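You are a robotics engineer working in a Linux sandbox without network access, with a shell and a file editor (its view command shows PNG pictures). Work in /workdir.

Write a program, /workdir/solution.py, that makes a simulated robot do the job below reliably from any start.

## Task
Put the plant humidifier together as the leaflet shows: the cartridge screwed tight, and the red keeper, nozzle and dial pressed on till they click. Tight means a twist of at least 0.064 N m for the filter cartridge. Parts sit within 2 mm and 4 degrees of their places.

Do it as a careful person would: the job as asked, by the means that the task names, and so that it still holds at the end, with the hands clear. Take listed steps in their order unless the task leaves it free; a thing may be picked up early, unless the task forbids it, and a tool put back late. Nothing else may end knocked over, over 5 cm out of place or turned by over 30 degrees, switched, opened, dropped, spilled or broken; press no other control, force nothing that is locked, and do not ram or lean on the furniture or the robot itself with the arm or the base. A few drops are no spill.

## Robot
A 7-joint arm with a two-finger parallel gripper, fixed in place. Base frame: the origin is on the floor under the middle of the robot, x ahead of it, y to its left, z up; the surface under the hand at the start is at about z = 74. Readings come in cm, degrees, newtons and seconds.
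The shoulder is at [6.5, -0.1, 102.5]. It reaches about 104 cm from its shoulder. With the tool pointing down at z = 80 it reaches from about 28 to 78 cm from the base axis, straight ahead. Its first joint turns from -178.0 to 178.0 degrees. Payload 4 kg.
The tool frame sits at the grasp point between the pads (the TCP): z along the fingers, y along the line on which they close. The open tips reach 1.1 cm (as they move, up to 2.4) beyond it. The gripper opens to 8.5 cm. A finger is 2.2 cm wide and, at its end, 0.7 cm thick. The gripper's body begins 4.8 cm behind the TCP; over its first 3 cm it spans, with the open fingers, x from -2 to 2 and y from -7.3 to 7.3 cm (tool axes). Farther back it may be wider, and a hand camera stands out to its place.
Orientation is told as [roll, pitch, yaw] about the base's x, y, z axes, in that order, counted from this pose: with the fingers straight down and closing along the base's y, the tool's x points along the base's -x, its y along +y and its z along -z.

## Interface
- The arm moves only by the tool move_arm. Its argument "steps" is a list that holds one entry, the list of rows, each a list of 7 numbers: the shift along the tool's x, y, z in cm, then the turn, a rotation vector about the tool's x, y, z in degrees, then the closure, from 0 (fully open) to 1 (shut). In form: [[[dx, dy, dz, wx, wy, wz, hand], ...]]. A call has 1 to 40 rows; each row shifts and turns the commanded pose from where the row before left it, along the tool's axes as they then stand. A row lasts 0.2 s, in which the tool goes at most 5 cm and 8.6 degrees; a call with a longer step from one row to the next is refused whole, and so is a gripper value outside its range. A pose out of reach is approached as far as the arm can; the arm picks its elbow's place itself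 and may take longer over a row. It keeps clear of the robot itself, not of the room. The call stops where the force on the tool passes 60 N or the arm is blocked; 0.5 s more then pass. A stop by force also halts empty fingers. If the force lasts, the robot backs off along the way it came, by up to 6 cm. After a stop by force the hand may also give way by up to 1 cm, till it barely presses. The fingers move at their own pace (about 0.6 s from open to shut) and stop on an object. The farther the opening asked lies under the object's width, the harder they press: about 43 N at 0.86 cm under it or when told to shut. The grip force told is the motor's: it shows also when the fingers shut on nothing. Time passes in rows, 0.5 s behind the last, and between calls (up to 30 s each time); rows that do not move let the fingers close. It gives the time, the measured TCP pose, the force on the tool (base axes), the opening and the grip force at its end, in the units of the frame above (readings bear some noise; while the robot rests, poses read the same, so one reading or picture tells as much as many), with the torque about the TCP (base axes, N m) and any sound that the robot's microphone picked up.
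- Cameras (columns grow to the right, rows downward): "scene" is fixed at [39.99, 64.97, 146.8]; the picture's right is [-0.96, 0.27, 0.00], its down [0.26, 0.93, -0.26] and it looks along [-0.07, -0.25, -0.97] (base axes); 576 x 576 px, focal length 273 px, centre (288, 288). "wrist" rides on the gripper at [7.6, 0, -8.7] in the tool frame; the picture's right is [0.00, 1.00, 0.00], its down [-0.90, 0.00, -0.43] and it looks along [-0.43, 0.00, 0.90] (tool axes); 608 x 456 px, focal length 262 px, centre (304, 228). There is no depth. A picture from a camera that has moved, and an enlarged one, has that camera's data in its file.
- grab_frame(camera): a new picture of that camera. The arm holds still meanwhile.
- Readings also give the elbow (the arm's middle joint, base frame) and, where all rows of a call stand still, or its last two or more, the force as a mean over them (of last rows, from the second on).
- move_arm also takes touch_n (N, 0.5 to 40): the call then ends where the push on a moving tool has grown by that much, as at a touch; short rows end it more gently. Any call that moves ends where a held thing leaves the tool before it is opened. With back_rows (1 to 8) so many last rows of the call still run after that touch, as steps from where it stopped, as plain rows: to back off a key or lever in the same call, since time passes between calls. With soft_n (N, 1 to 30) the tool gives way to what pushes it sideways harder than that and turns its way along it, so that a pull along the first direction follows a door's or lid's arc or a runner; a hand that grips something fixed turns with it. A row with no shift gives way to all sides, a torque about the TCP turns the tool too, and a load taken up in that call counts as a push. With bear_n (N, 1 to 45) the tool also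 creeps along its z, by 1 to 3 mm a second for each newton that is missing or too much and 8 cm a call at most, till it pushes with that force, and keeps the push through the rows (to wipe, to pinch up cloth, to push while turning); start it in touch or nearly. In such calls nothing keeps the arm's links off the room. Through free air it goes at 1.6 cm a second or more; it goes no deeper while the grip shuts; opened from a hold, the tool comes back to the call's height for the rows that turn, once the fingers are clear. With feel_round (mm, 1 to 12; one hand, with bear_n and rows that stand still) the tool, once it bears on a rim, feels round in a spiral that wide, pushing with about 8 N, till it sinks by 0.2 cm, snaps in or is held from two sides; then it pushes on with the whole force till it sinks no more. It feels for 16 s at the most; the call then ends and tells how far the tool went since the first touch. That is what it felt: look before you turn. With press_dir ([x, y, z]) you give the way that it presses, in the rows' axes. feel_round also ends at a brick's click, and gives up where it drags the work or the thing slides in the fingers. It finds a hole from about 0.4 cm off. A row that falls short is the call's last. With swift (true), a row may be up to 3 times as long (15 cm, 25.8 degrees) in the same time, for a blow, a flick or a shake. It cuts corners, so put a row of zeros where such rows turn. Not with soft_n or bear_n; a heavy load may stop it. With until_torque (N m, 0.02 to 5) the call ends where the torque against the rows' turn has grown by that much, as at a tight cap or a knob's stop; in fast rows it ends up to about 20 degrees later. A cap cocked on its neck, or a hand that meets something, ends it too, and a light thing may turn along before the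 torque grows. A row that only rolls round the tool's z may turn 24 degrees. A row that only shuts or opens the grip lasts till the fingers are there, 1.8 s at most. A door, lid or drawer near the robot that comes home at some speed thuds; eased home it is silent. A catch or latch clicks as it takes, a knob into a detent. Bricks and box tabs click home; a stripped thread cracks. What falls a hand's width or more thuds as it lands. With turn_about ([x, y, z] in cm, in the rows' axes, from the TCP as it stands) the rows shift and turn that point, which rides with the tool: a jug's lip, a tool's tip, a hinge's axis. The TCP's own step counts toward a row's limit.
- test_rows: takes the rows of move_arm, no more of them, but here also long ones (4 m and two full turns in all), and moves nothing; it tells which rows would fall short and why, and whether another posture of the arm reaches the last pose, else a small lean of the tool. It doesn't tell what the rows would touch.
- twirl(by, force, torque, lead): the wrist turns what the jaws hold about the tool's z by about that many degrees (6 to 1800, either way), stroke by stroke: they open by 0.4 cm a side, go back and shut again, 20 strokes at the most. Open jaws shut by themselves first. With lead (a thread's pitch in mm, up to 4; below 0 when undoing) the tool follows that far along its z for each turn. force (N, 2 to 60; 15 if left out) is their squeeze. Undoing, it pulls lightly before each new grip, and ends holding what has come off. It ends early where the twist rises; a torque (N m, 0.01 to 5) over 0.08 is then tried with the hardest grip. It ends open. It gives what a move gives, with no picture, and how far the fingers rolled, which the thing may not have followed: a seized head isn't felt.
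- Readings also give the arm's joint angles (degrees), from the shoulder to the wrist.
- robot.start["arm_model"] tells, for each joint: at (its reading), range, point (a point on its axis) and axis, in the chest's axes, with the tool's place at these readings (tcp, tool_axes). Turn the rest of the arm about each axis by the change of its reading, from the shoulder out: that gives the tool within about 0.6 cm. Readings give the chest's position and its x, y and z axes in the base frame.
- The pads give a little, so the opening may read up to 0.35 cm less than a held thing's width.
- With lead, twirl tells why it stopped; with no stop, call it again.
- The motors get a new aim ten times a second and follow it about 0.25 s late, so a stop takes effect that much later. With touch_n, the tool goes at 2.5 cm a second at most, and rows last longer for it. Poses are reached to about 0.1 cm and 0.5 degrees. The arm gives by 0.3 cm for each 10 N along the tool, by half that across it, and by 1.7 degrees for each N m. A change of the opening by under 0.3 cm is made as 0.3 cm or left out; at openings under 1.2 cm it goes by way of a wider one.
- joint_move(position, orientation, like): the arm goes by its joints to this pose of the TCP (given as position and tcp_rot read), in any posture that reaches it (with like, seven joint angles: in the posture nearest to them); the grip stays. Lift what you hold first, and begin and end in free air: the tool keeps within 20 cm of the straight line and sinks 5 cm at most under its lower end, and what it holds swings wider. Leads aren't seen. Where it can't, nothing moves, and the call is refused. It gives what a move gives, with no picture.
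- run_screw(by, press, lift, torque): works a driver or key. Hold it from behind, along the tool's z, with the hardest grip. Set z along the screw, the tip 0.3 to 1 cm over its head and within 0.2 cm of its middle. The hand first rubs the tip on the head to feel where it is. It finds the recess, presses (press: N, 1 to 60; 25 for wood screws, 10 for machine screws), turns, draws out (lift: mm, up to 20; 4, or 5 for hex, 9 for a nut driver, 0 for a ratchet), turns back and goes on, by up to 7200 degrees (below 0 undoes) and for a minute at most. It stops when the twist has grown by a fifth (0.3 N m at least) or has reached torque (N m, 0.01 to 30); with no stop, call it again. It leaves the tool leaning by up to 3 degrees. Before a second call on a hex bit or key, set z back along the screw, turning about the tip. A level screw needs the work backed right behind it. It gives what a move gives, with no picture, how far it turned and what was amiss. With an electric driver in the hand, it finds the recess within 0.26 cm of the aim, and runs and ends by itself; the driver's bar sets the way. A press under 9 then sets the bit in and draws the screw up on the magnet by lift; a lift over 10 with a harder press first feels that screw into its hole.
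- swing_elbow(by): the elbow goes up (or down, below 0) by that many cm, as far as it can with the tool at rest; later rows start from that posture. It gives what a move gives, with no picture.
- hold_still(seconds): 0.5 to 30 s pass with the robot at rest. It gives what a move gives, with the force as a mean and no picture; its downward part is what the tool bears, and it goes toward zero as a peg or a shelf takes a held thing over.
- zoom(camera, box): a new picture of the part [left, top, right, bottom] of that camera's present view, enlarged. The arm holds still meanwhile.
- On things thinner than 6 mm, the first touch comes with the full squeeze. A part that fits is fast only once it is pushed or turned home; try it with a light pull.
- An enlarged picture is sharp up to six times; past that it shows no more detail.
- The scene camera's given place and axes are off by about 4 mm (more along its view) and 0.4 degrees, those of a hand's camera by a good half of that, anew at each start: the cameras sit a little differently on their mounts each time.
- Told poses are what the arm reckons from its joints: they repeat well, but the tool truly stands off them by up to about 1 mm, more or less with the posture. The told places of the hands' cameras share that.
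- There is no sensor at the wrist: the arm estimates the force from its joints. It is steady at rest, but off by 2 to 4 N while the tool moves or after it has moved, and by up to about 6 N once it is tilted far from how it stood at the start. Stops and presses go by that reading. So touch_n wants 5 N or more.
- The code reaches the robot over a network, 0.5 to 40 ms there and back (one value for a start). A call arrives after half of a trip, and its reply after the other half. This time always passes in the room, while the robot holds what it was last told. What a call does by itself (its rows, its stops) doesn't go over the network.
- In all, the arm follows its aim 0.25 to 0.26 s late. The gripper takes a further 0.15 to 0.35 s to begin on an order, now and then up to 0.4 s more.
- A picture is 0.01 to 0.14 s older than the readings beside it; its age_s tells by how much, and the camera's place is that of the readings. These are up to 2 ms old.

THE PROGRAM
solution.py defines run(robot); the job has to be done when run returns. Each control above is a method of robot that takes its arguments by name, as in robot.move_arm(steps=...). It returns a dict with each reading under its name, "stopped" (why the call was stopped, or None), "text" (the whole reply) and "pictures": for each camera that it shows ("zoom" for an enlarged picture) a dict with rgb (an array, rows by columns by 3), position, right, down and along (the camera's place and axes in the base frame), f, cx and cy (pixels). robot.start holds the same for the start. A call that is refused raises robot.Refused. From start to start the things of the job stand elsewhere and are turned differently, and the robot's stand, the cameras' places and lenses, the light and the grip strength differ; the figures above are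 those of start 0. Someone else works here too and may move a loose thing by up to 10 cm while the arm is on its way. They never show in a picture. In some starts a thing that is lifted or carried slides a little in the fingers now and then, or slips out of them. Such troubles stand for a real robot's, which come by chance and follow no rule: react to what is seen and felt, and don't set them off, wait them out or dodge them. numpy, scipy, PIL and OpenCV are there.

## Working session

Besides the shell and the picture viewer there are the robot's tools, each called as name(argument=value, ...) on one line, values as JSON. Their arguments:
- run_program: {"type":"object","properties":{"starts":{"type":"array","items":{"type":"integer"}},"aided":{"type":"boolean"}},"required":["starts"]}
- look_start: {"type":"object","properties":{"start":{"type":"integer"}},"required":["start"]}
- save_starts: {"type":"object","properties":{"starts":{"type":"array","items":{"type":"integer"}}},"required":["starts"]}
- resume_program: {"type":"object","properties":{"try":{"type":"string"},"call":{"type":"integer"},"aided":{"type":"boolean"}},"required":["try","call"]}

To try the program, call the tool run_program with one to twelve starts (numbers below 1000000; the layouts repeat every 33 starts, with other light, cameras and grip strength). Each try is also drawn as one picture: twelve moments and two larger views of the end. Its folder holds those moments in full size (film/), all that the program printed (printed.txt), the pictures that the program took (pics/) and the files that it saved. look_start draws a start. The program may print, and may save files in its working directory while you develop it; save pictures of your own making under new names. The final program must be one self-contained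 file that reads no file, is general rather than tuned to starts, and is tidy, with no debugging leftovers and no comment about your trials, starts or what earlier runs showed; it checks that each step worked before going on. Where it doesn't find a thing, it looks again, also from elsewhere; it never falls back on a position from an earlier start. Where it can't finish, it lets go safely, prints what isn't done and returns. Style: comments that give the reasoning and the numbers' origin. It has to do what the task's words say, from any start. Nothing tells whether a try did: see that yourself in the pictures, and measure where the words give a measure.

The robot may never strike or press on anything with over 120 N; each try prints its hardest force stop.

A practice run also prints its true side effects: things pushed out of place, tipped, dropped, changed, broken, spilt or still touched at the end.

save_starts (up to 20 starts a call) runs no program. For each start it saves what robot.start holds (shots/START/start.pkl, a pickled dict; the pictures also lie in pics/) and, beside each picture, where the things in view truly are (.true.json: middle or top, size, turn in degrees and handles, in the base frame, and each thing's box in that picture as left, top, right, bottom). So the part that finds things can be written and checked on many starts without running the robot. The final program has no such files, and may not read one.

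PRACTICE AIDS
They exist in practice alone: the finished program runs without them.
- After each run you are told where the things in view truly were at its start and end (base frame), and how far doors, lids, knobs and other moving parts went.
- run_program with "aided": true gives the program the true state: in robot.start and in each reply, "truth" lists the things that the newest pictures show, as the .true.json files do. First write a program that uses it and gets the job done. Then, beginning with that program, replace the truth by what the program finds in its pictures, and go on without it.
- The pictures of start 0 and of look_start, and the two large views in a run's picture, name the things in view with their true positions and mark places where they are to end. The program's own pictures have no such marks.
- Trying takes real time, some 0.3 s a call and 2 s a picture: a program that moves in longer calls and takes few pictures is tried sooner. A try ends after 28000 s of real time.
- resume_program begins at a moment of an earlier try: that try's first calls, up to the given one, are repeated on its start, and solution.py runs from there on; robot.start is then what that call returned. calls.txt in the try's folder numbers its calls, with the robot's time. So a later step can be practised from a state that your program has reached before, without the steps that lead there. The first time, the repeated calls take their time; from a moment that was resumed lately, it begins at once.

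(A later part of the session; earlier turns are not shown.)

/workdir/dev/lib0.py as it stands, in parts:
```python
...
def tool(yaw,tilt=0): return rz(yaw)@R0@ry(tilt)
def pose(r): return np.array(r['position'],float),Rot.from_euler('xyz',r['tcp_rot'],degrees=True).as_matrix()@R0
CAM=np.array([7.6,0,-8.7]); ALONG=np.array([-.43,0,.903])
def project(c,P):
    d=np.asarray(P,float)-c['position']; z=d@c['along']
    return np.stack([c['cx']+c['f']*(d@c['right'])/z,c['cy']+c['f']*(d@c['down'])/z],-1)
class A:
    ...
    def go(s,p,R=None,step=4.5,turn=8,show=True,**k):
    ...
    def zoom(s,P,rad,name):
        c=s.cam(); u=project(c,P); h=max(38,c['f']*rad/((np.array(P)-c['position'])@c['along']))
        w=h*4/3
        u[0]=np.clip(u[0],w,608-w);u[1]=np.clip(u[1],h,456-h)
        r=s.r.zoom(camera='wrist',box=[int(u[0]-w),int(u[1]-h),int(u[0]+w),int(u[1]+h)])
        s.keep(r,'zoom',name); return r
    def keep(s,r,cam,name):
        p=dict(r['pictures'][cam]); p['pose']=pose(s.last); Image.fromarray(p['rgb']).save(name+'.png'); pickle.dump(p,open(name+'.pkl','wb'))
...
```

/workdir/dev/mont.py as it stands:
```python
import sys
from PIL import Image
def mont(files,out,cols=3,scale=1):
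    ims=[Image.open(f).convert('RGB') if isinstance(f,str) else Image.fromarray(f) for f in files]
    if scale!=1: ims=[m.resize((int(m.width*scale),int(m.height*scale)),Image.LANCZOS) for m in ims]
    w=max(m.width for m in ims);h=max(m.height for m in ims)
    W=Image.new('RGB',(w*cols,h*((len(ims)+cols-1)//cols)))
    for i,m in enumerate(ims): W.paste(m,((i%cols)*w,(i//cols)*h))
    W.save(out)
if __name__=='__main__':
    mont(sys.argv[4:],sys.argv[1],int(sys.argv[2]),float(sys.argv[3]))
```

```bash
cd /workdir/dev && cat > m2.py <<'EOF'
import pickle,numpy as np
from lib0 import *
np.set_printoptions(suppress=True,precision=3)
d='../runs/003_start0/'
for i in range(7):
    a=pickle.load(open(d+f'base{i}.pkl','rb'));b=pickle.load(open(d+f'basez{i}.pkl','rb'))
    p,R=a['pose']
    for v in (a,b):
        B=np.stack([v['right'],v['down'],v['along']],1)
        print(i,v['position'],R.T@(v['position']-p),Rot.from_matrix(R.T@B).as_euler('xyz',degrees=True),v['f'],v['cx'],v['cy'],v['age_s'])
for s in range(20):
    st=pickle.load(open(f'../shots/{s}/start.pkl','rb')); p,R=pose(st); v=st['pictures']['wrist'];B=np.stack([v['right'],v['down'],v['along']],1)
    print(s,R.T@(v['position']-p),Rot.from_matrix(R.T@B).as_euler('xyz',degrees=True))
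EOF
python3 m2.py
```

```text
0 [43.98 59.39 97.04] [ 7.664 -0.043 -8.793] [-25.5    -0.064  89.966] 560.3 306.1 231.2 0.122
0 [43.99 59.43 97.06] [ 7.699 -0.064 -8.814] [-25.427  -0.086  89.941] 1115.3 308.3 234.4 0.135
1 [37.39 52.76 99.13] [ 7.688 -0.041 -8.782] [-25.532  -0.038  90.006] 557.7 305.1 228.0 0.135
1 [37.36 52.83 99.12] [ 7.71  -0.112 -8.761] [-25.554  -0.016  89.977] 1112.7 306.1 230.1 0.124
2 [47.29 62.57 94.86] [ 7.588 -0.042 -8.893] [-25.534  -0.039  89.912] 571.0 304.0 209.5 0.138
2 [47.28 62.57 94.85] [ 7.583 -0.049 -8.882] [-25.542  -0.06   89.907] 1144.8 301.8 193.0 0.118
3 [30.72 59.41 96.89] [ 7.602  0.022 -8.85 ] [-25.386   0.014  89.932] 552.5 305.1 228.0 0.121
3 [30.71 59.47 96.96] [ 7.652  0.057 -8.92 ] [-25.341   0.091  90.04 ] 1105.0 306.1 228.0 0.111
4 [25.26 64.79 94.02] [ 7.572  0.046 -8.843] [-25.406   0.042  89.886] 608.9 305.2 230.3 0.138
4 [25.22 64.79 94.02] [ 7.599  0.017 -8.853] [-25.366   0.033  89.836] 1214.7 306.3 232.6 0.117
5 [44.04 45.94 97.07] [ 7.525 -0.067 -8.847] [-25.516   0.078  89.896] 560.3 304.0 226.9 0.132
5 [44.03 45.92 97.05] [ 7.532 -0.045 -8.827] [-25.524   0.031  89.798] 1120.6 304.0 223.7 0.112
6 [49.35 40.58 94.06] [ 7.489 -0.009 -8.84 ] [-25.563   0.003  89.964] 608.9 305.2 228.0 0.139
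6 [49.34 40.58 94.03] [ 7.493 -0.002 -8.809] [-25.61    0.003  89.964] 1214.7 306.3 228.0 0.118
0 [ 7.53   0.075 -8.88 ] [-25.435   0.053  89.975]
1 [ 7.665  0.03  -8.857] [-25.573  -0.099  90.041]
2 [ 7.57  0.04 -8.81] [-25.576   0.003  89.92 ]
3 [ 7.49 -0.05 -8.86] [-25.538   0.128  89.94 ]
4 [ 7.62  0.   -8.82] [-25.437   0.012  90.052]
5 [ 7.63 -0.04 -8.85] [-25.461   0.061  89.953]
6 [ 7.57  -0.086 -8.91 ] [-25.398   0.088  89.901]
7 [ 7.62  0.03 -8.87] [-25.548   0.058  90.005]
8 [ 7.565 -0.028 -8.823] [-25.337  -0.014  90.07 ]
9 [ 7.515 -0.038 -8.827] [-25.514   0.059  89.988]
10 [ 7.5   0.04 -8.84] [-25.422   0.017  90.096]
11 [ 7.62  -0.053 -8.81 ] [-25.507   0.013  90.112]
12 [ 7.55 -0.08 -8.88] [-25.512   0.008  90.046]
13 [ 7.535  0.007 -8.843] [-25.617   0.051  89.925]
14 [ 7.65  0.02 -8.89] [-25.473   0.098  90.101]
15 [ 7.606  0.047 -8.837] [-25.466  -0.03   89.967]
16 [ 7.6  -0.08 -8.84] [-25.417  -0.001  90.085]
17 [ 7.586 -0.067 -8.867] [-25.592   0.05   89.908]
18 [ 7.56  -0.071 -8.89 ] [-25.392  -0.027  90.09 ]
19 [ 7.54   0.063 -8.84 ] [-25.417  -0.08   90.037]
```

```bash
cd /workdir/dev && cat > e2.py <<'EOF'
def run(robot):
    a=A(robot)
    T={t['name']:t for t in robot.start['truth']}
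    c=np.array([37.21,52.79,77])
    a.go([32,45,102],tool(-135))
    a.go([37.2,52.8,83],tool(-135))
    box=[304-50,250-38,304+50,250+38]
    k=0
    def snap():
        nonlocal k
        r=robot.zoom(camera='wrist',box=box); a.keep(r,'zoom','s%02d'%k); k+=1
        p=r['pictures']['zoom']; print(' cam',p['position'],p['along'],a.last['position'],a.last['tcp_rot'],a.last['joint angles'],a.last['ft_force'],a.last['moment'],[x for x in r if x not in('pictures','truth')] if k==1 else '')
    snap();snap();snap()
    for i in range(3):
        a.last=robot.hold_still(seconds=1); snap()
    for d in [(.05,0,0),(.05,0,0),(.05,0,0),(.05,0,0),(-.05,0,0),(-.05,0,0),(-.05,0,0),(-.05,0,0),(0,.05,0),(0,.05,0),(0,.05,0),(0,-.05,0),(0,-.05,0),(0,-.05,0),(0,0,.1),(0,0,-.1)]:
        a.last=robot.move_arm(steps=[[[*d,0,0,0,0]]]); print(d,end=''); snap()
    a.go([37.2,52.8,102],tool(-135))
    for n,rad,views in [('float ring',2,[(-135,0,13),(-135,-30,18)]),('filter cartridge',3,[(-135,0,13),(-57,-20,16),(-147,-25,18)]),('tank lid',7,[(-135,10,20),(-135,-35,24)]),('mist nozzle',3,[(-135,10,14),(-45,-35,20)]),
       ('mist pipe',9,[(-60,-30,30),(-135,25,28)]),('float keeper',2,[(-135,0,14),(-190,-30,20)]),('humidifier tank',8,[(-135,25,24),(-45,-10,24),(-200,-20,24)]),('mist dial',2.5,[(-135,40,22),(-60,-10,25)])]:
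        c=np.array(T[n]['centre'])
        for i,(yaw,tilt,d) in enumerate(views):
            R=tool(yaw,tilt); p=c-R@(CAM+ALONG*d)
            p0,Ra=pose(a.last); a.go([p0[0],p0[1],102],show=False); a.go([p[0],p[1],102],R,show=False); a.go(p,R)
            robot.hold_still(seconds=.5)
            a.zoom(c,rad,n.split()[1]+str(i))
            if n=='mist pipe': a.zoom(c+[0,0,6.5],2.5,'pipetop%d'%i);a.zoom(c-[0,0,6.5],2.5,'pipefoot%d'%i)
EOF
cat lib0.py e2.py > ../solution.py
```

```text
(no output)
```

run_program(starts=[0], aided=true)

```text
start 0: the program ran to its end; ended at 155 s after 138 calls; force stops 0; side effects: none; picture: runs/004_start0/film.png
truly, at the start (base frame, cm): humidifier base middle [35.5, 51.0, 77.0], turned -48.0 degrees; float ring middle [21.0, 43.7, 74.7], turned -84.0 degrees; humidifier tank middle [28.3, 64.7, 79.0], turned 41.0 degrees; mist pipe middle [64.3, 35.1, 81.5], turned 152.0 degrees; tank lid middle [45.0, 34.4, 75.4], turned 16.0 degrees; float keeper middle [21.9, 57.1, 74.7], turned 119.0 degrees; filter cartridge middle [40.3, 23.3, 75.3], turned 123.0 degrees; mist nozzle middle [53.3, 47.1, 75.3], turned -151.0 degrees; mist dial middle [69.9, 48.2, 74.9], turned -4.0 degrees; heat sink middle [6.4, 65.5, 75.5], turned 135.0 degrees; thumb knob middle [18.9, 69.5, 75.3], turned 135.0 degrees; heat sink middle [12.0, 71.1, 75.5], turned 135.0 degrees; light module middle [-1.8, 64.9, 74.9], turned 135.0 degrees; lamp shade middle [17.3, 76.7, 76.2], turned 135.0 degrees; thumb knob middle [24.2, 74.8, 75.3], turned 135.0 degrees
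truly, at the end (base frame, cm): humidifier base middle [35.5, 51.0, 77.0], turned -48.0 degrees; float ring middle [21.0, 43.7, 74.7], turned -84.0 degrees; humidifier tank middle [28.4, 64.6, 79.0], turned 41.0 degrees; mist pipe middle [64.3, 35.1, 81.5], turned 152.0 degrees; tank lid middle [45.0, 34.4, 75.4], turned 16.0 degrees; filter cartridge middle [40.3, 23.3, 75.3], turned 123.0 degrees; mist nozzle middle [53.3, 47.1, 75.3], turned -151.0 degrees; mist dial middle [69.9, 48.2, 74.9], turned -4.0 degrees; humidifier leaflet middle [58.5, 72.1, 87.3], turned -43.0 degrees; purple name label middle [72.1, 19.1, 78.7], turned -45.0 degrees; white name label middle [67.9, 14.8, 78.7], turned -45.0 degrees; label holder middle [70.0, 17.0, 75.5], turned -45.0 degrees; purple corm cup middle [85.4, 19.9, 77.6], turned -45.0 degrees; white corm cup middle [79.1, 13.6, 77.6], turned 175.0 degrees
4 -0.1 ] [68.8, 46.2, 27.4, 43.6, -19.3, 93.4, -5.3] [-0.6, 0.4, 0.1] None []
go [19.58 42.28 77.74] err [ 0.06  0.07 -0.11] [-0.    0.28  0.3 ] [86.0, 41.1, 21.1, 106.8, -23.8, 36.6, -5.0] [-0.3, 0.2, 0.3] None []
go [23.76 46.46 81.17] err [ 0.04 -0.01  0.02] [-0.2   0.08  0.05] [56.9, 62.0, -15.8, 57.4, 2.7, 89.8, -23.6] [-1.0, -1.0, 0.3] None []
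go [38.88 21.88 78.34] err [0.06 0.06 0.02] [0.14 0.14 0.4 ] [26.7, 35.9, -9.4, 115.4, 10.9, 29.5, 1.6] [-0.2, -0.4, -0.2] None []
go [39.6  24.38 80.95] err [ 0.1  -0.   -0.03] [ 0.   0.  -0.1] [36.0, 39.6, -20.4, 107.4, 42.5, 51.0, 38.1] [0.4, 0.1, 0.1] None []
go [43.08 25.11 82.09] err [ 0.1   0.03 -0.03] [0.15 0.1  0.02] [29.9, 51.5, -7.1, 75.3, 4.4, 78.5, -4.4] [-1.0, -1.9, 0.8] None []
go [44.55 33.95 84.79] err [0.11 0.04 0.05] [ 0. -0. -0.] [33.9, 34.8, -10.2, 99.9, 8.9, 36.0, -3.5] [0.3, 0.4, 0.7] None []
go [51.84 41.24 84.47] err [-2.9  -2.92 16.14] [ 12.58 -12.45  -0.04] [42.0, 58.3, 0.2, 21.5, 0.7, 117.5, 3.3] [0.3, -1.5, 0.7] None []
go [51.72 45.52 78.91] err [-0.05  0.04  0.04] [ 0.07  0.07 -0.18] [44.1, 53.1, -1.4, 72.6, 1.6, 44.3, -1.1] [-0.8, -0.9, 0.7] None []
go [48.92 51.48 82.39] err [-0.04  0.    0.04] [-0.  -0.   0.2] [78.8, 81.8, 78.8, 32.0, -41.2, 92.1, 88.8] [0.5, -0.2, 1.0] None []
go [57.41 47.04 94.78] err [-7.72  3.75  2.52] [-2.99 -2.86 13.61] [65.2, 72.7, 79.6, 2.2, -43.3, 114.3, 83.6] [0.1, -0.1, 0.3] None []
go [62.19 32.99 98.41] err [0.03 0.07 0.  ] [ 0.01 -0.13 -0.04] [63.4, 52.1, 79.2, 79.1, -72.3, 74.8, 59.6] [0.0, 0.4, 0.2] None []
go [20.78 55.98 78.64] err [-0.12  0.02 -0.03] [-0.14  0.14 -0.3 ] [107.1, 71.7, 75.9, 77.4, -68.8, 81.1, 11.0] [0.3, -0.9, 0.2] None []
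go [27.36 56.14 82.31] err [ 0.05 -0.04  0.11] [0.1  0.08 0.15] [71.8, 65.0, 43.0, 57.1, -61.5, 93.1, -41.5] [-1.2, -0.4, -1.4] None []
go [26.17 62.57 91.91] err [ 0.02  0.02 -0.01] [0.06 0.06 0.04] [106.0, 47.6, 53.2, 80.3, -36.3, 46.3, -5.7] [-0.6, 0.2, 0.7] None []
go [24.81 68.19 91.3 ] err [ 0.26 -1.71  8.8 ] [ 10.68   0.03 -22.97] [77.2, 66.0, 42.4, 2.0, -36.2, 110.0, 37.8] [-0.1, -0.2, 0.7] None []
go [34.87 62.31 90.26] err [-9.41  3.67 10.04] [ 11.66 -21.71 124.48] [76.8, 65.5, 43.8, 2.9, -38.0, 110.3, 32.3] [-0.6, 0.2, 1.0] None []
go [65.83 44.13 84.65] err [0.07 0.03 0.11] [ 0.37 -0.05 -0.21] [50.1, 51.9, 30.3, 85.0, -84.7, 27.1, 78.7] [0.3, 0.7, 0.7] None []
go [67.14 52.97 88.02] err [-0.79 -4.73 13.6 ] [ 28.1   -3.52 -36.47] [37.2, 66.0, 46.9, 1.6, -52.2, 95.1, 44.6] [0.7, 0.0, 0.8] None []
```

```bash
cd /workdir/dev; head -26 ../runs/004_start0/printed.txt | cut -c1-260; cat > m3.py <<'EOF'
import pickle,numpy as np
from scipy import ndimage as ni
np.set_printoptions(suppress=True,precision=3)
d='../runs/004_start0/'
def onplane(c,uv,z):
    uv=np.asarray(uv,float)
    r=c['along']+((uv[...,0:1]-c['cx'])*c['right']+(uv[...,1:2]-c['cy'])*c['down'])/c['f']
    return c['position']+r*(z-c['position'][2])/r[...,2:3]
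v0=pickle.load(open(d+'s00.pkl','rb'))
for i in range(22):
    v=pickle.load(open(d+'s%02d.pkl'%i,'rb'))
    im=v['rgb'].astype(float); m=(im[...,0]-im[...,2])>45
    l,n=ni.label(m); k=np.argmax(np.bincount(l.ravel())[1:])+1
    cy,cx=ni.center_of_mass(l==k)
    true=onplane(v0,[cx,cy],77.2)
    if i==0:t0=true
    print(i,'true move',-(true-t0)[:2],'cam',v['position']-v0['position'],'tcp',v['pose'][0]-v0['pose'][0],'est',onplane(v,[cx,cy],77.2)[:2])
EOF
python3 m3.py; d=../runs/004_start0; python3 mont.py ../v/a.png 4 0.8 $d/{ring0,ring1,cartridge0,cartridge1,cartridge2,lid0,lid1,nozzle0,nozzle1,pipetop0,pipetop1,pipefoot1,keeper0,keeper1,tank0,dial0}.png
```

```text
go [ 32  45 102] err [0.04 0.   0.03] [ 0.   0.  -0.3] [76.6, 31.5, 29.8, 71.5, -15.2, 80.8, -3.3] [-0.9, -0.3, 0.6] None []
go [37.2 52.8 83. ] err [-0.01  0.1  -0.04] [0.  0.  0.4] [71.0, 53.9, 25.5, 65.0, -22.4, 65.7, -0.3] [-0.8, -0.5, 0.2] None []
 cam [42.53 58.34 91.78] [-0.3034 -0.3063 -0.9023] [37.19, 52.9, 82.96] [0.0, 0.0, -134.6] [71.0, 53.9, 25.5, 65.0, -22.4, 65.7, -0.3] [-0.8, -0.5, 0.2] [0.09, -0.22, -0.11] ['stopped', 'text', '6.00 times; it has an f, cx and cy of its own']
 cam [42.47 58.29 91.72] [-0.3032 -0.3066 -0.9022] [37.19, 52.9, 82.96] [0.0, 0.0, -134.6] [71.0, 53.9, 25.5, 65.0, -22.4, 65.7, -0.3] [-0.8, -0.5, 0.2] [0.09, -0.22, -0.11] 
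 cam [42.46 58.31 91.8 ] [-0.3027 -0.305  -0.9029] [37.19, 52.9, 82.96] [0.0, 0.0, -134.6] [71.0, 53.9, 25.5, 65.0, -22.4, 65.7, -0.3] [-0.8, -0.5, 0.2] [0.09, -0.22, -0.11] 
 cam [42.47 58.31 91.81] [-0.3025 -0.3048 -0.9031] [37.15, 52.86, 82.93] [0.0, 0.1, -134.6] [71.1, 53.7, 25.5, 65.4, -22.4, 65.4, -0.2] [-0.4, -0.4, 0.0] [0.07, -0.12, -0.16] 
 cam [42.47 58.31 91.81] [-0.3025 -0.3048 -0.9031] [37.15, 52.86, 82.93] [0.0, 0.1, -134.6] [71.1, 53.7, 25.5, 65.4, -22.4, 65.4, -0.2] [-0.4, -0.4, 0.0] [0.08, -0.11, -0.16] 
 cam [42.47 58.31 91.81] [-0.3024 -0.3048 -0.9031] [37.15, 52.86, 82.93] [0.0, 0.1, -134.6] [71.1, 53.7, 25.5, 65.4, -22.4, 65.4, -0.2] [-0.5, -0.4, 0.1] [0.06, -0.12, -0.17] 
(0.05, 0, 0) cam [42.47 58.31 91.81] [-0.3025 -0.3048 -0.9031] [37.15, 52.86, 82.93] [0.0, 0.1, -134.6] [71.1, 53.7, 25.5, 65.4, -22.4, 65.4, -0.2] [-0.5, -0.4, 0.2] [0.07, -0.14, -0.16] 
(0.05, 0, 0) cam [42.49 58.39 91.82] [-0.3025 -0.3048 -0.9031] [37.15, 52.96, 82.97] [0.0, 0.1, -134.6] [71.0, 53.8, 25.5, 65.1, -22.4, 65.6, -0.3] [-0.3, -0.1, 0.5] [0.04, -0.14, -0.21] 
(0.05, 0, 0) cam [42.59 58.36 91.84] [-0.3023 -0.3049 -0.9031] [37.26, 52.93, 82.95] [0.0, 0.1, -134.6] [70.9, 53.8, 25.4, 65.1, -22.4, 65.5, -0.2] [-0.5, -0.2, 0.4] [0.08, -0.16, -0.23] 
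(0.05, 0, 0) cam [42.59 58.36 91.81] [-0.3025 -0.3053 -0.9029] [37.25, 52.93, 82.92] [0.0, 0.1, -134.6] [70.9, 53.8, 25.4, 65.1, -22.4, 65.5, -0.2] [-0.5, -0.2, 0.5] [0.07, -0.16, -0.22] 
(-0.05, 0, 0) cam [42.59 58.36 91.82] [-0.3024 -0.3051 -0.903 ] [37.25, 52.93, 82.93] [0.0, 0.1, -134.6] [70.9, 53.8, 25.4, 65.1, -22.4, 65.5, -0.2] [-0.6, -0.2, 0.5] [0.07, -0.18, -0.22] 
(-0.05, 0, 0) cam [42.59 58.36 91.82] [-0.3024 -0.3051 -0.903 ] [37.25, 52.93, 82.93] [0.0, 0.1, -134.6] [70.9, 53.8, 25.4, 65.1, -22.4, 65.5, -0.2] [-0.5, -0.2, 0.5] [0.08, -0.17, -0.22] 
(-0.05, 0, 0) cam [42.45 58.28 91.81] [-0.3024 -0.3051 -0.903 ] [37.11, 52.83, 82.93] [0.0, 0.1, -134.6] [71.1, 53.7, 25.4, 65.5, -22.4, 65.3, -0.2] [0.4, -0.2, 0.5] [0.08, -0.02, -0.17] 
(-0.05, 0, 0) cam [42.46 58.29 91.8 ] [-0.3024 -0.3052 -0.903 ] [37.12, 52.84, 82.93] [0.0, 0.1, -134.6] [71.1, 53.7, 25.4, 65.5, -22.4, 65.3, -0.2] [0.4, -0.3, 0.6] [0.09, -0.03, -0.18] 
(0, 0.05, 0) cam [42.46 58.29 91.8 ] [-0.3025 -0.3052 -0.903 ] [37.12, 52.84, 82.93] [0.0, 0.1, -134.6] [71.1, 53.7, 25.4, 65.5, -22.4, 65.3, -0.2] [0.5, -0.2, 0.6] [0.07, -0.02, -0.17] 
(0, 0.05, 0) cam [42.52 58.17 91.78] [-0.3027 -0.3049 -0.903 ] [37.19, 52.71, 82.92] [0.0, 0.1, -134.6] [71.0, 53.6, 25.4, 65.7, -22.4, 65.2, -0.1] [0.5, 0.6, 0.3] [-0.07, -0.02, -0.12] 
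(0, 0.05, 0) cam [42.51 58.18 91.78] [-0.3026 -0.3049 -0.903 ] [37.18, 52.73, 82.92] [0.0, 0.1, -134.6] [71.0, 53.6, 25.4, 65.7, -22.4, 65.2, -0.1] [0.4, 0.6, 0.3] [-0.06, -0.04, -0.11] 
(0, -0.05, 0) cam [42.51 58.18 91.78] [-0.3026 -0.305  -0.903 ] [37.18, 52.72, 82.92] [0.0, 0.1, -134.6] [71.0, 53.6, 25.4, 65.7, -22.4, 65.2, -0.1] [0.3, 0.6, 0.3] [-0.05, -0.03, -0.11] 
(0, -0.05, 0) cam [42.45 58.31 91.8 ] [-0.3024 -0.3048 -0.9031] [37.13, 52.87, 82.95] [0.0, 0.1, -134.6] [71.1, 53.7, 25.4, 65.4, -22.4, 65.4, -0.3] [0.3, 0.2, 0.0] [0.03, -0.03, -0.11] 
(0, -0.05, 0) cam [42.45 58.29 91.79] [-0.3025 -0.3049 -0.9031] [37.13, 52.85, 82.94] [0.0, 0.1, -134.6] [71.0, 53.7, 25.4, 65.5, -22.4, 65.3, -0.2] [0.3, 0.1, 0.0] [0.03, -0.03, -0.11] 
(0, 0, 0.1) cam [42.45 58.29 91.66] [-0.3026 -0.3051 -0.9029] [37.12, 52.83, 82.84] [0.0, 0.1, -134.6] [71.0, 53.7, 25.4, 65.5, -22.4, 65.2, -0.2] [0.1, 0.3, 0.4] [0.0, -0.07, -0.11] 
(0, 0, -0.1) cam [42.44 58.27 91.78] [-0.3027 -0.3044 -0.9032] [37.11, 52.83, 82.94] [0.0, 0.1, -134.6] [71.0, 53.7, 25.4, 65.5, -22.3, 65.3, -0.2] [0.0, 0.0, -0.3] [0.03, -0.12, -0.15] 
go [ 37.2  52.8 102. ] err [ 0.08 -0.02  0.01] [-0.14 -0.14 -0.1 ] [68.8, 46.2, 27.4, 43.6, -19.3, 93.4, -5.3] [-0.6, 0.4, 0.1] None []
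go [19.58 42.28 77.74] err [ 0.06  0.07 -0.11] [-0.    0.28  0.3 ] [86.0, 41.1, 21.1, 106.8, -23.8, 36.6, -5.0] [-0.3, 0.2, 0.3] None []
0 true move [-0. -0.] cam [0. 0. 0.] tcp [0. 0. 0.] est [36.592 52.366]
1 true move [-0.058 -0.031] cam [-0.06 -0.05 -0.06] tcp [0. 0. 0.] est [36.618 52.366]
2 true move [-0.1   -0.024] cam [-0.07 -0.03  0.02] tcp [0. 0. 0.] est [36.63  52.378]
3 true move [-0.106 -0.039] cam [-0.06 -0.03  0.03] tcp [-0.04 -0.04 -0.03] est [36.647 52.393]
4 true move [-0.106 -0.04 ] cam [-0.06 -0.03  0.03] tcp [-0.04 -0.04 -0.03] est [36.647 52.394]
5 true move [-0.106 -0.039] cam [-0.06 -0.03  0.03] tcp [-0.04 -0.04 -0.03] est [36.649 52.394]
6 true move [-0.107 -0.039] cam [-0.06 -0.03  0.03] tcp [-0.04 -0.04 -0.03] est [36.648 52.393]
7 true move [-0.091  0.082] cam [-0.04  0.05  0.04] tcp [-0.04  0.06  0.01] est [36.648 52.349]
8 true move [0.014 0.039] cam [0.06 0.02 0.06] tcp [ 0.07  0.03 -0.01] est [36.638 52.351]
9 true move [0.034 0.036] cam [0.06 0.02 0.03] tcp [ 0.06  0.03 -0.04] est [36.625 52.359]
10 true move [0.032 0.036] cam [0.06 0.02 0.04] tcp [ 0.06  0.03 -0.03] est [36.626 52.359]
11 true move [0.033 0.036] cam [0.06 0.02 0.04] tcp [ 0.06  0.03 -0.03] est [36.625 52.359]
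12 true move [-0.116 -0.051] cam [-0.08 -0.06  0.03] tcp [-0.08 -0.07 -0.03] est [36.638 52.369]
13 true move [-0.101 -0.043] cam [-0.07 -0.05  0.02] tcp [-0.07 -0.06 -0.03] est [36.638 52.373]
14 true move [-0.101 -0.043] cam [-0.07 -0.05  0.02] tcp [-0.07 -0.06 -0.03] est [36.636 52.374]
15 true move [-0.014 -0.191] cam [-0.01 -0.17  0.  ] tcp [ 0.   -0.19 -0.04] est [36.613 52.415]
16 true move [-0.026 -0.18 ] cam [-0.02 -0.16  0.  ] tcp [-0.01 -0.17 -0.04] est [36.617 52.414]
17 true move [-0.025 -0.181] cam [-0.02 -0.16  0.  ] tcp [-0.01 -0.18 -0.04] est [36.616 52.413]
18 true move [-0.114 -0.042] cam [-0.08 -0.03  0.02] tcp [-0.06 -0.03 -0.01] est [36.641 52.401]
19 true move [-0.103 -0.046] cam [-0.08 -0.05  0.01] tcp [-0.06 -0.05 -0.02] est [36.632 52.386]
20 true move [-0.055  0.001] cam [-0.08 -0.05 -0.12] tcp [-0.07 -0.07 -0.12] est [36.634 52.388]
21 true move [-0.104 -0.052] cam [-0.09 -0.07  0.  ] tcp [-0.08 -0.07 -0.02] est [36.624 52.386]
```

View /workdir/v/a.png

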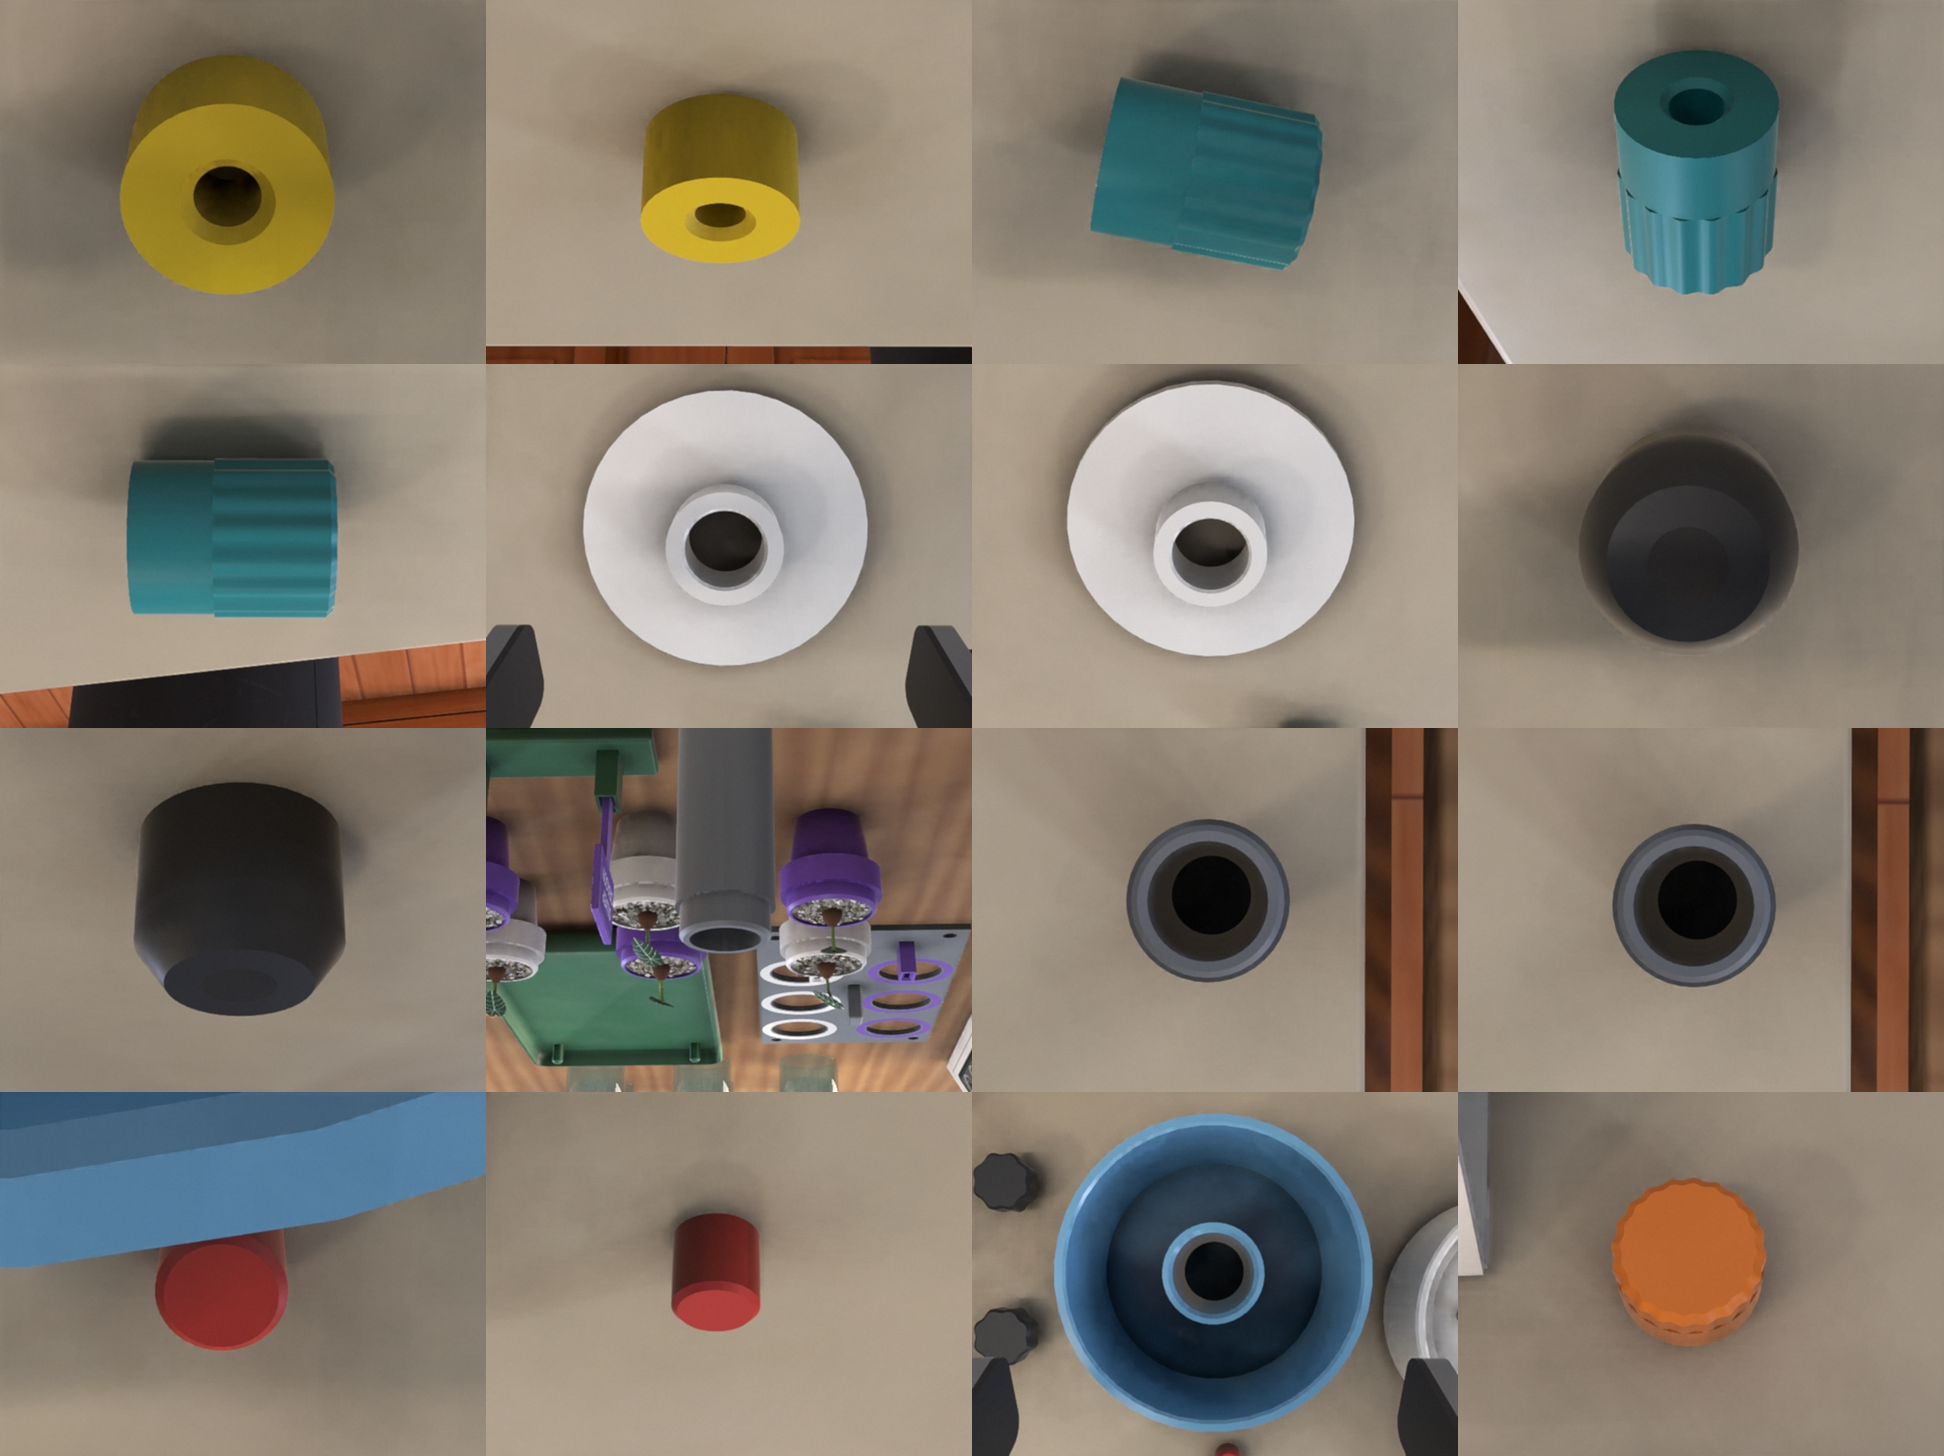

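```bash
cd /workdir/dev && cat > geo.py <<'EOF'
import pickle,numpy as np,cv2
from lib0 import *
from scipy.optimize import least_squares
from scipy import ndimage as ni
np.set_printoptions(suppress=True,precision=3,linewidth=160)
def corr(c,q):
    B=np.stack([c['right'],c['down'],c['along']],1); u,s,vt=np.linalg.svd(B);B=u@vt
    B2=B@Rot.from_rotvec(q[3:6],degrees=True).as_matrix()
    return dict(c,position=c['position']+B@q[:3],right=B2[:,0],down=B2[:,1],along=B2[:,2])
def ray(c,uv):
    uv=np.asarray(uv,float)
    r=c['along']+((uv[...,0:1]-c['cx'])*c['right']+(uv[...,1:2]-c['cy'])*c['down'])/c['f']
    return r/np.linalg.norm(r,axis=-1,keepdims=True)
def onplane(c,uv,z):
    r=ray(c,uv); return c['position']+r*(z-c['position'][2])/r[...,2:3]
def section(c,xy,rr,zz,px=0.01,side=0):
    """picture resampled on the vertical half planes through the axis: facing the camera (side 0) """
    d=c['position'][:2]-xy; d=d/np.linalg.norm(d); e=np.array([-d[1],d[0]]) if side==0 else d
    r=np.arange(rr[0],rr[1],px); z=np.arange(zz[1],zz[0],-px)
    R,Z=np.meshgrid(r,z); P=np.stack([xy[0]+R*e[0],xy[1]+R*e[1],Z],-1)
    u=project(c,P)-.5
    im=cv2.remap(c['rgb'],u[...,0].astype('f'),u[...,1].astype('f'),cv2.INTER_CUBIC)
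    return im
def grid(im,rr,zz,px,z0=74,step=.5):
    im=im.copy()
    for z in np.arange(np.ceil(zz[0]/step)*step,zz[1],step):
        y=int((zz[1]-z)/px); im[y,::6]=(255,0,0); cv2.putText(im,'%.1f'%(z-z0),(2,y-2),0,.4,(255,0,0))
    for r in np.arange(np.ceil(rr[0]/step)*step,rr[1],step):
        x=int((r-rr[0])/px); im[::6,x]=(255,0,0); cv2.putText(im,'%.1f'%r,(x+2,10),0,.4,(255,0,0))
    return im
def circ(xy,z,r,n=120):
    t=np.linspace(0,2*np.pi,n,endpoint=False); return np.stack([xy[0]+r*np.cos(t),xy[1]+r*np.sin(t),z+0*t],1)
def draw(c,pts,scale=2):
    im=cv2.resize(c['rgb'],None,fx=scale,fy=scale,interpolation=cv2.INTER_CUBIC)
    for P in pts:
        for u in project(c,P)*scale: cv2.circle(im,(int(u[0]),int(u[1])),0,(255,0,0),1)
    return im
EOF
cat > m4.py <<'EOF'
from geo import *
from mont import mont
d='../runs/003_start0/'
Z=[pickle.load(open(d+f'basez{i}.pkl','rb')) for i in range(7)]
def tri(obs,q=np.zeros(6)):
    A=np.zeros((3,3));b=np.zeros(3)
    for i,uv in obs:
        c=corr(Z[i],q); r=ray(c,uv); M=np.eye(3)-np.outer(r,r); A+=M;b+=M@c['position']
    P=np.linalg.solve(A,b); return P,[ (project(corr(Z[i],q),P)-uv).round(1) for i,uv in obs]
pts={'disc':[(0,(293,259)),(1,(294,225)),(3,(298,253)),(4,(299,274)),(5,(294,262)),(6,(295,279))],
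'post':[(0,(106,293)),(1,(103,216)),(3,(305,122)),(4,(307,215)),(6,(286,447))],
'stud':[(0,(465,266)),(1,(468,233)),(3,(291,395)),(4,(293,375)),(5,(303,99)),(6,(303,152))]}
def res(x):
    out=[]
    for k,(n,obs) in enumerate(pts.items()):
        for i,uv in obs: out.append((project(corr(Z[i],x[:6]),x[6+3*k:9+3*k])-uv)/3)
    return np.concatenate(out+[x[:3]/.2,x[3:6]/.25])
x0=np.concatenate([np.zeros(6)]+[tri(o)[0] for o in pts.values()]);print(x0)
s=least_squares(res,x0);print(s.x,s.fun*3)
P=s.x[6:].reshape(3,3);print(np.linalg.norm((P[1]-P[0])[:2]),np.linalg.norm((P[2]-P[0])[:2]))
EOF
python3 m4.py
```

```text
[ 0.     0.     0.     0.     0.     0.    37.179 52.857 78.389 34.986 55.242 80.077 39.342 50.464 78.322]
[ 0.124  0.054  0.007 -0.112  0.06  -0.029 37.211 52.795 78.541 35.058 55.168 80.183 39.364 50.421 78.49 ] [-0.541  1.326 -0.043  0.157 -0.587 -1.266  1.776  1.093  1.241 -0.465 -1.437 -0.862 -0.245  1.668  1.84   0.521 -0.786 -2.301  2.227  0.729 -0.481 -0.31
 -1.833  1.31  -1.356  0.472  0.205 -1.02   0.936  2.404  0.164 -1.824 -0.824 -0.974  1.862  0.805  0.104 -1.347  0.722 -0.343]
3.2039953782922233 3.20440293546838
```

```bash
cd /workdir/dev && cat >> geo.py <<'EOF'
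def grads(c,s=1.0):
    im=np.log(c['rgb'].astype('f')+12)
    im=cv2.GaussianBlur(im,(0,0),s)
    return cv2.Sobel(im,-1,1,0)/8,cv2.Sobel(im,-1,0,1)/8
def hough(views,xy,rr,zz,px=.02,n=48,cap=.03):
    r=np.arange(rr[0],rr[1],px); z=np.arange(zz[1],zz[0],-px); R,Z=np.meshgrid(r,z)
    acc=np.zeros(R.shape);cnt=np.zeros(R.shape)
    for c in views:
        gx,gy=grads(c)
        for t in np.linspace(0,2*np.pi,n,endpoint=False):
            P=np.stack([xy[0]+R*np.cos(t),xy[1]+R*np.sin(t),Z],-1)
            u=project(c,P)-.5; T=project(c,P+.01*np.array([-np.sin(t),np.cos(t),0]))-.5-u; T/=np.linalg.norm(T,axis=-1,keepdims=True)
            X,Y=u[...,0].astype('f'),u[...,1].astype('f')
            a=cv2.remap(gx,X,Y,1);b=cv2.remap(gy,X,Y,1)
            g=np.linalg.norm(a*T[...,1:2]-b*T[...,0:1],axis=-1)
            acc+=g/(g+cap); cnt+=(X>0)&(X<gx.shape[1])&(Y>0)&(Y<gx.shape[0])
    h=acc/np.maximum(cnt,n/2)
    mx=(ni.maximum_filter(h,7)==h); pk=sorted([(round(float(h[i,j]),2),round(float(r[j]),2),round(float(z[i]-74),2)) for i,j in zip(*np.nonzero(mx))],reverse=True)[:14]
    print(pk)
    im=np.dstack([np.clip(h/h.max(),0,1)**1.5*255]*3).astype('uint8')
    k=2; im=cv2.resize(im,None,fx=k,fy=k); return grid(im,rr,zz,px/k)
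EOF
cat > m5.py <<'EOF'
from geo import *
from mont import mont
d='../runs/003_start0/'
q=np.array([0.124,0.054,0.007,-0.112,0.06,-0.029])
Z=[corr(pickle.load(open(d+f'basez{i}.pkl','rb')),q) for i in range(7)]
W=[corr(pickle.load(open(d+f'base{i}.pkl','rb')),q) for i in range(7)]
c=np.array([37.211,52.795]);e=(np.array([39.364,50.421])-[35.058,55.168]);e/=np.linalg.norm(e);f=np.array([e[1],-e[0]])
a=hough(W+Z,c,(0,6.5),(73.5,81))
b=hough(Z,c-3.2*e,(0,1),(77,80.6),px=.01)
g=hough(Z,c+3.2*e,(0,1),(77,80.6),px=.01)
from scipy.optimize import minimize
for v in W:
    im=v['rgb'].astype(float); m=(im[...,0]-im[...,1]>35)&(im[...,1]>im[...,2]+8); 
    uv=np.stack(np.nonzero(m)[::-1],1)+.5
    for z in (77,77.5,78):
        P=onplane(v,uv,z)[:,:2]-c; P=np.stack([P@f,P@e],1); P=P[np.hypot(P[:,0]-8.5,P[:,1])<2.5]
        if len(P)>50: print(z,least_squares(lambda x:np.hypot(*(P-x[:2]).T)-x[2],[8.5,0,1.5],loss='cauchy',f_scale=.1).x,end=' ')
    print()
mont([a,b,g],'../v/a.png',3)
EOF
python3 m5.py
```

```text
[(0.78, 0.7, 4.56), (0.75, 1.08, 4.38), (0.68, 6.02, 5.34), (0.68, 1.12, 3.74), (0.67, 5.54, 5.24), (0.64, 0.94, 4.54), (0.63, 5.94, 5.48), (0.62, 1.22, 3.98), (0.6, 0.02, 3.08), (0.55, 5.72, 5.46), (0.55, 5.02, 4.62), (0.54, 5.56, 4.58), (0.54, 5.48, 4.6), (0.53, 0.78, 2.88)]Traceback (most recent call last):
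  File "/workdir/dev/m5.py", line 8, in <module>
    a=hough(W+Z,c,(0,6.5),(73.5,81))
  File "/workdir/dev/geo.py", line 58, in hough
    k=2; im=cv2.resize(im,None,fx=k,fy=k); return grid(im,rr,zz,px/k)
                                                  ~~~~^^^^^^^^^^^^^^^
  File "/workdir/dev/geo.py", line 27, in grid
    y=int((zz[1]-z)/px); im[y,::6]=(255,0,0); cv2.putText(im,'%.1f'%(z-z0),(2,y-2),0,.4,(255,0,0))
                         ~~^^^^^^^
IndexError: index 750 is out of bounds for axis 0 with size 750
```

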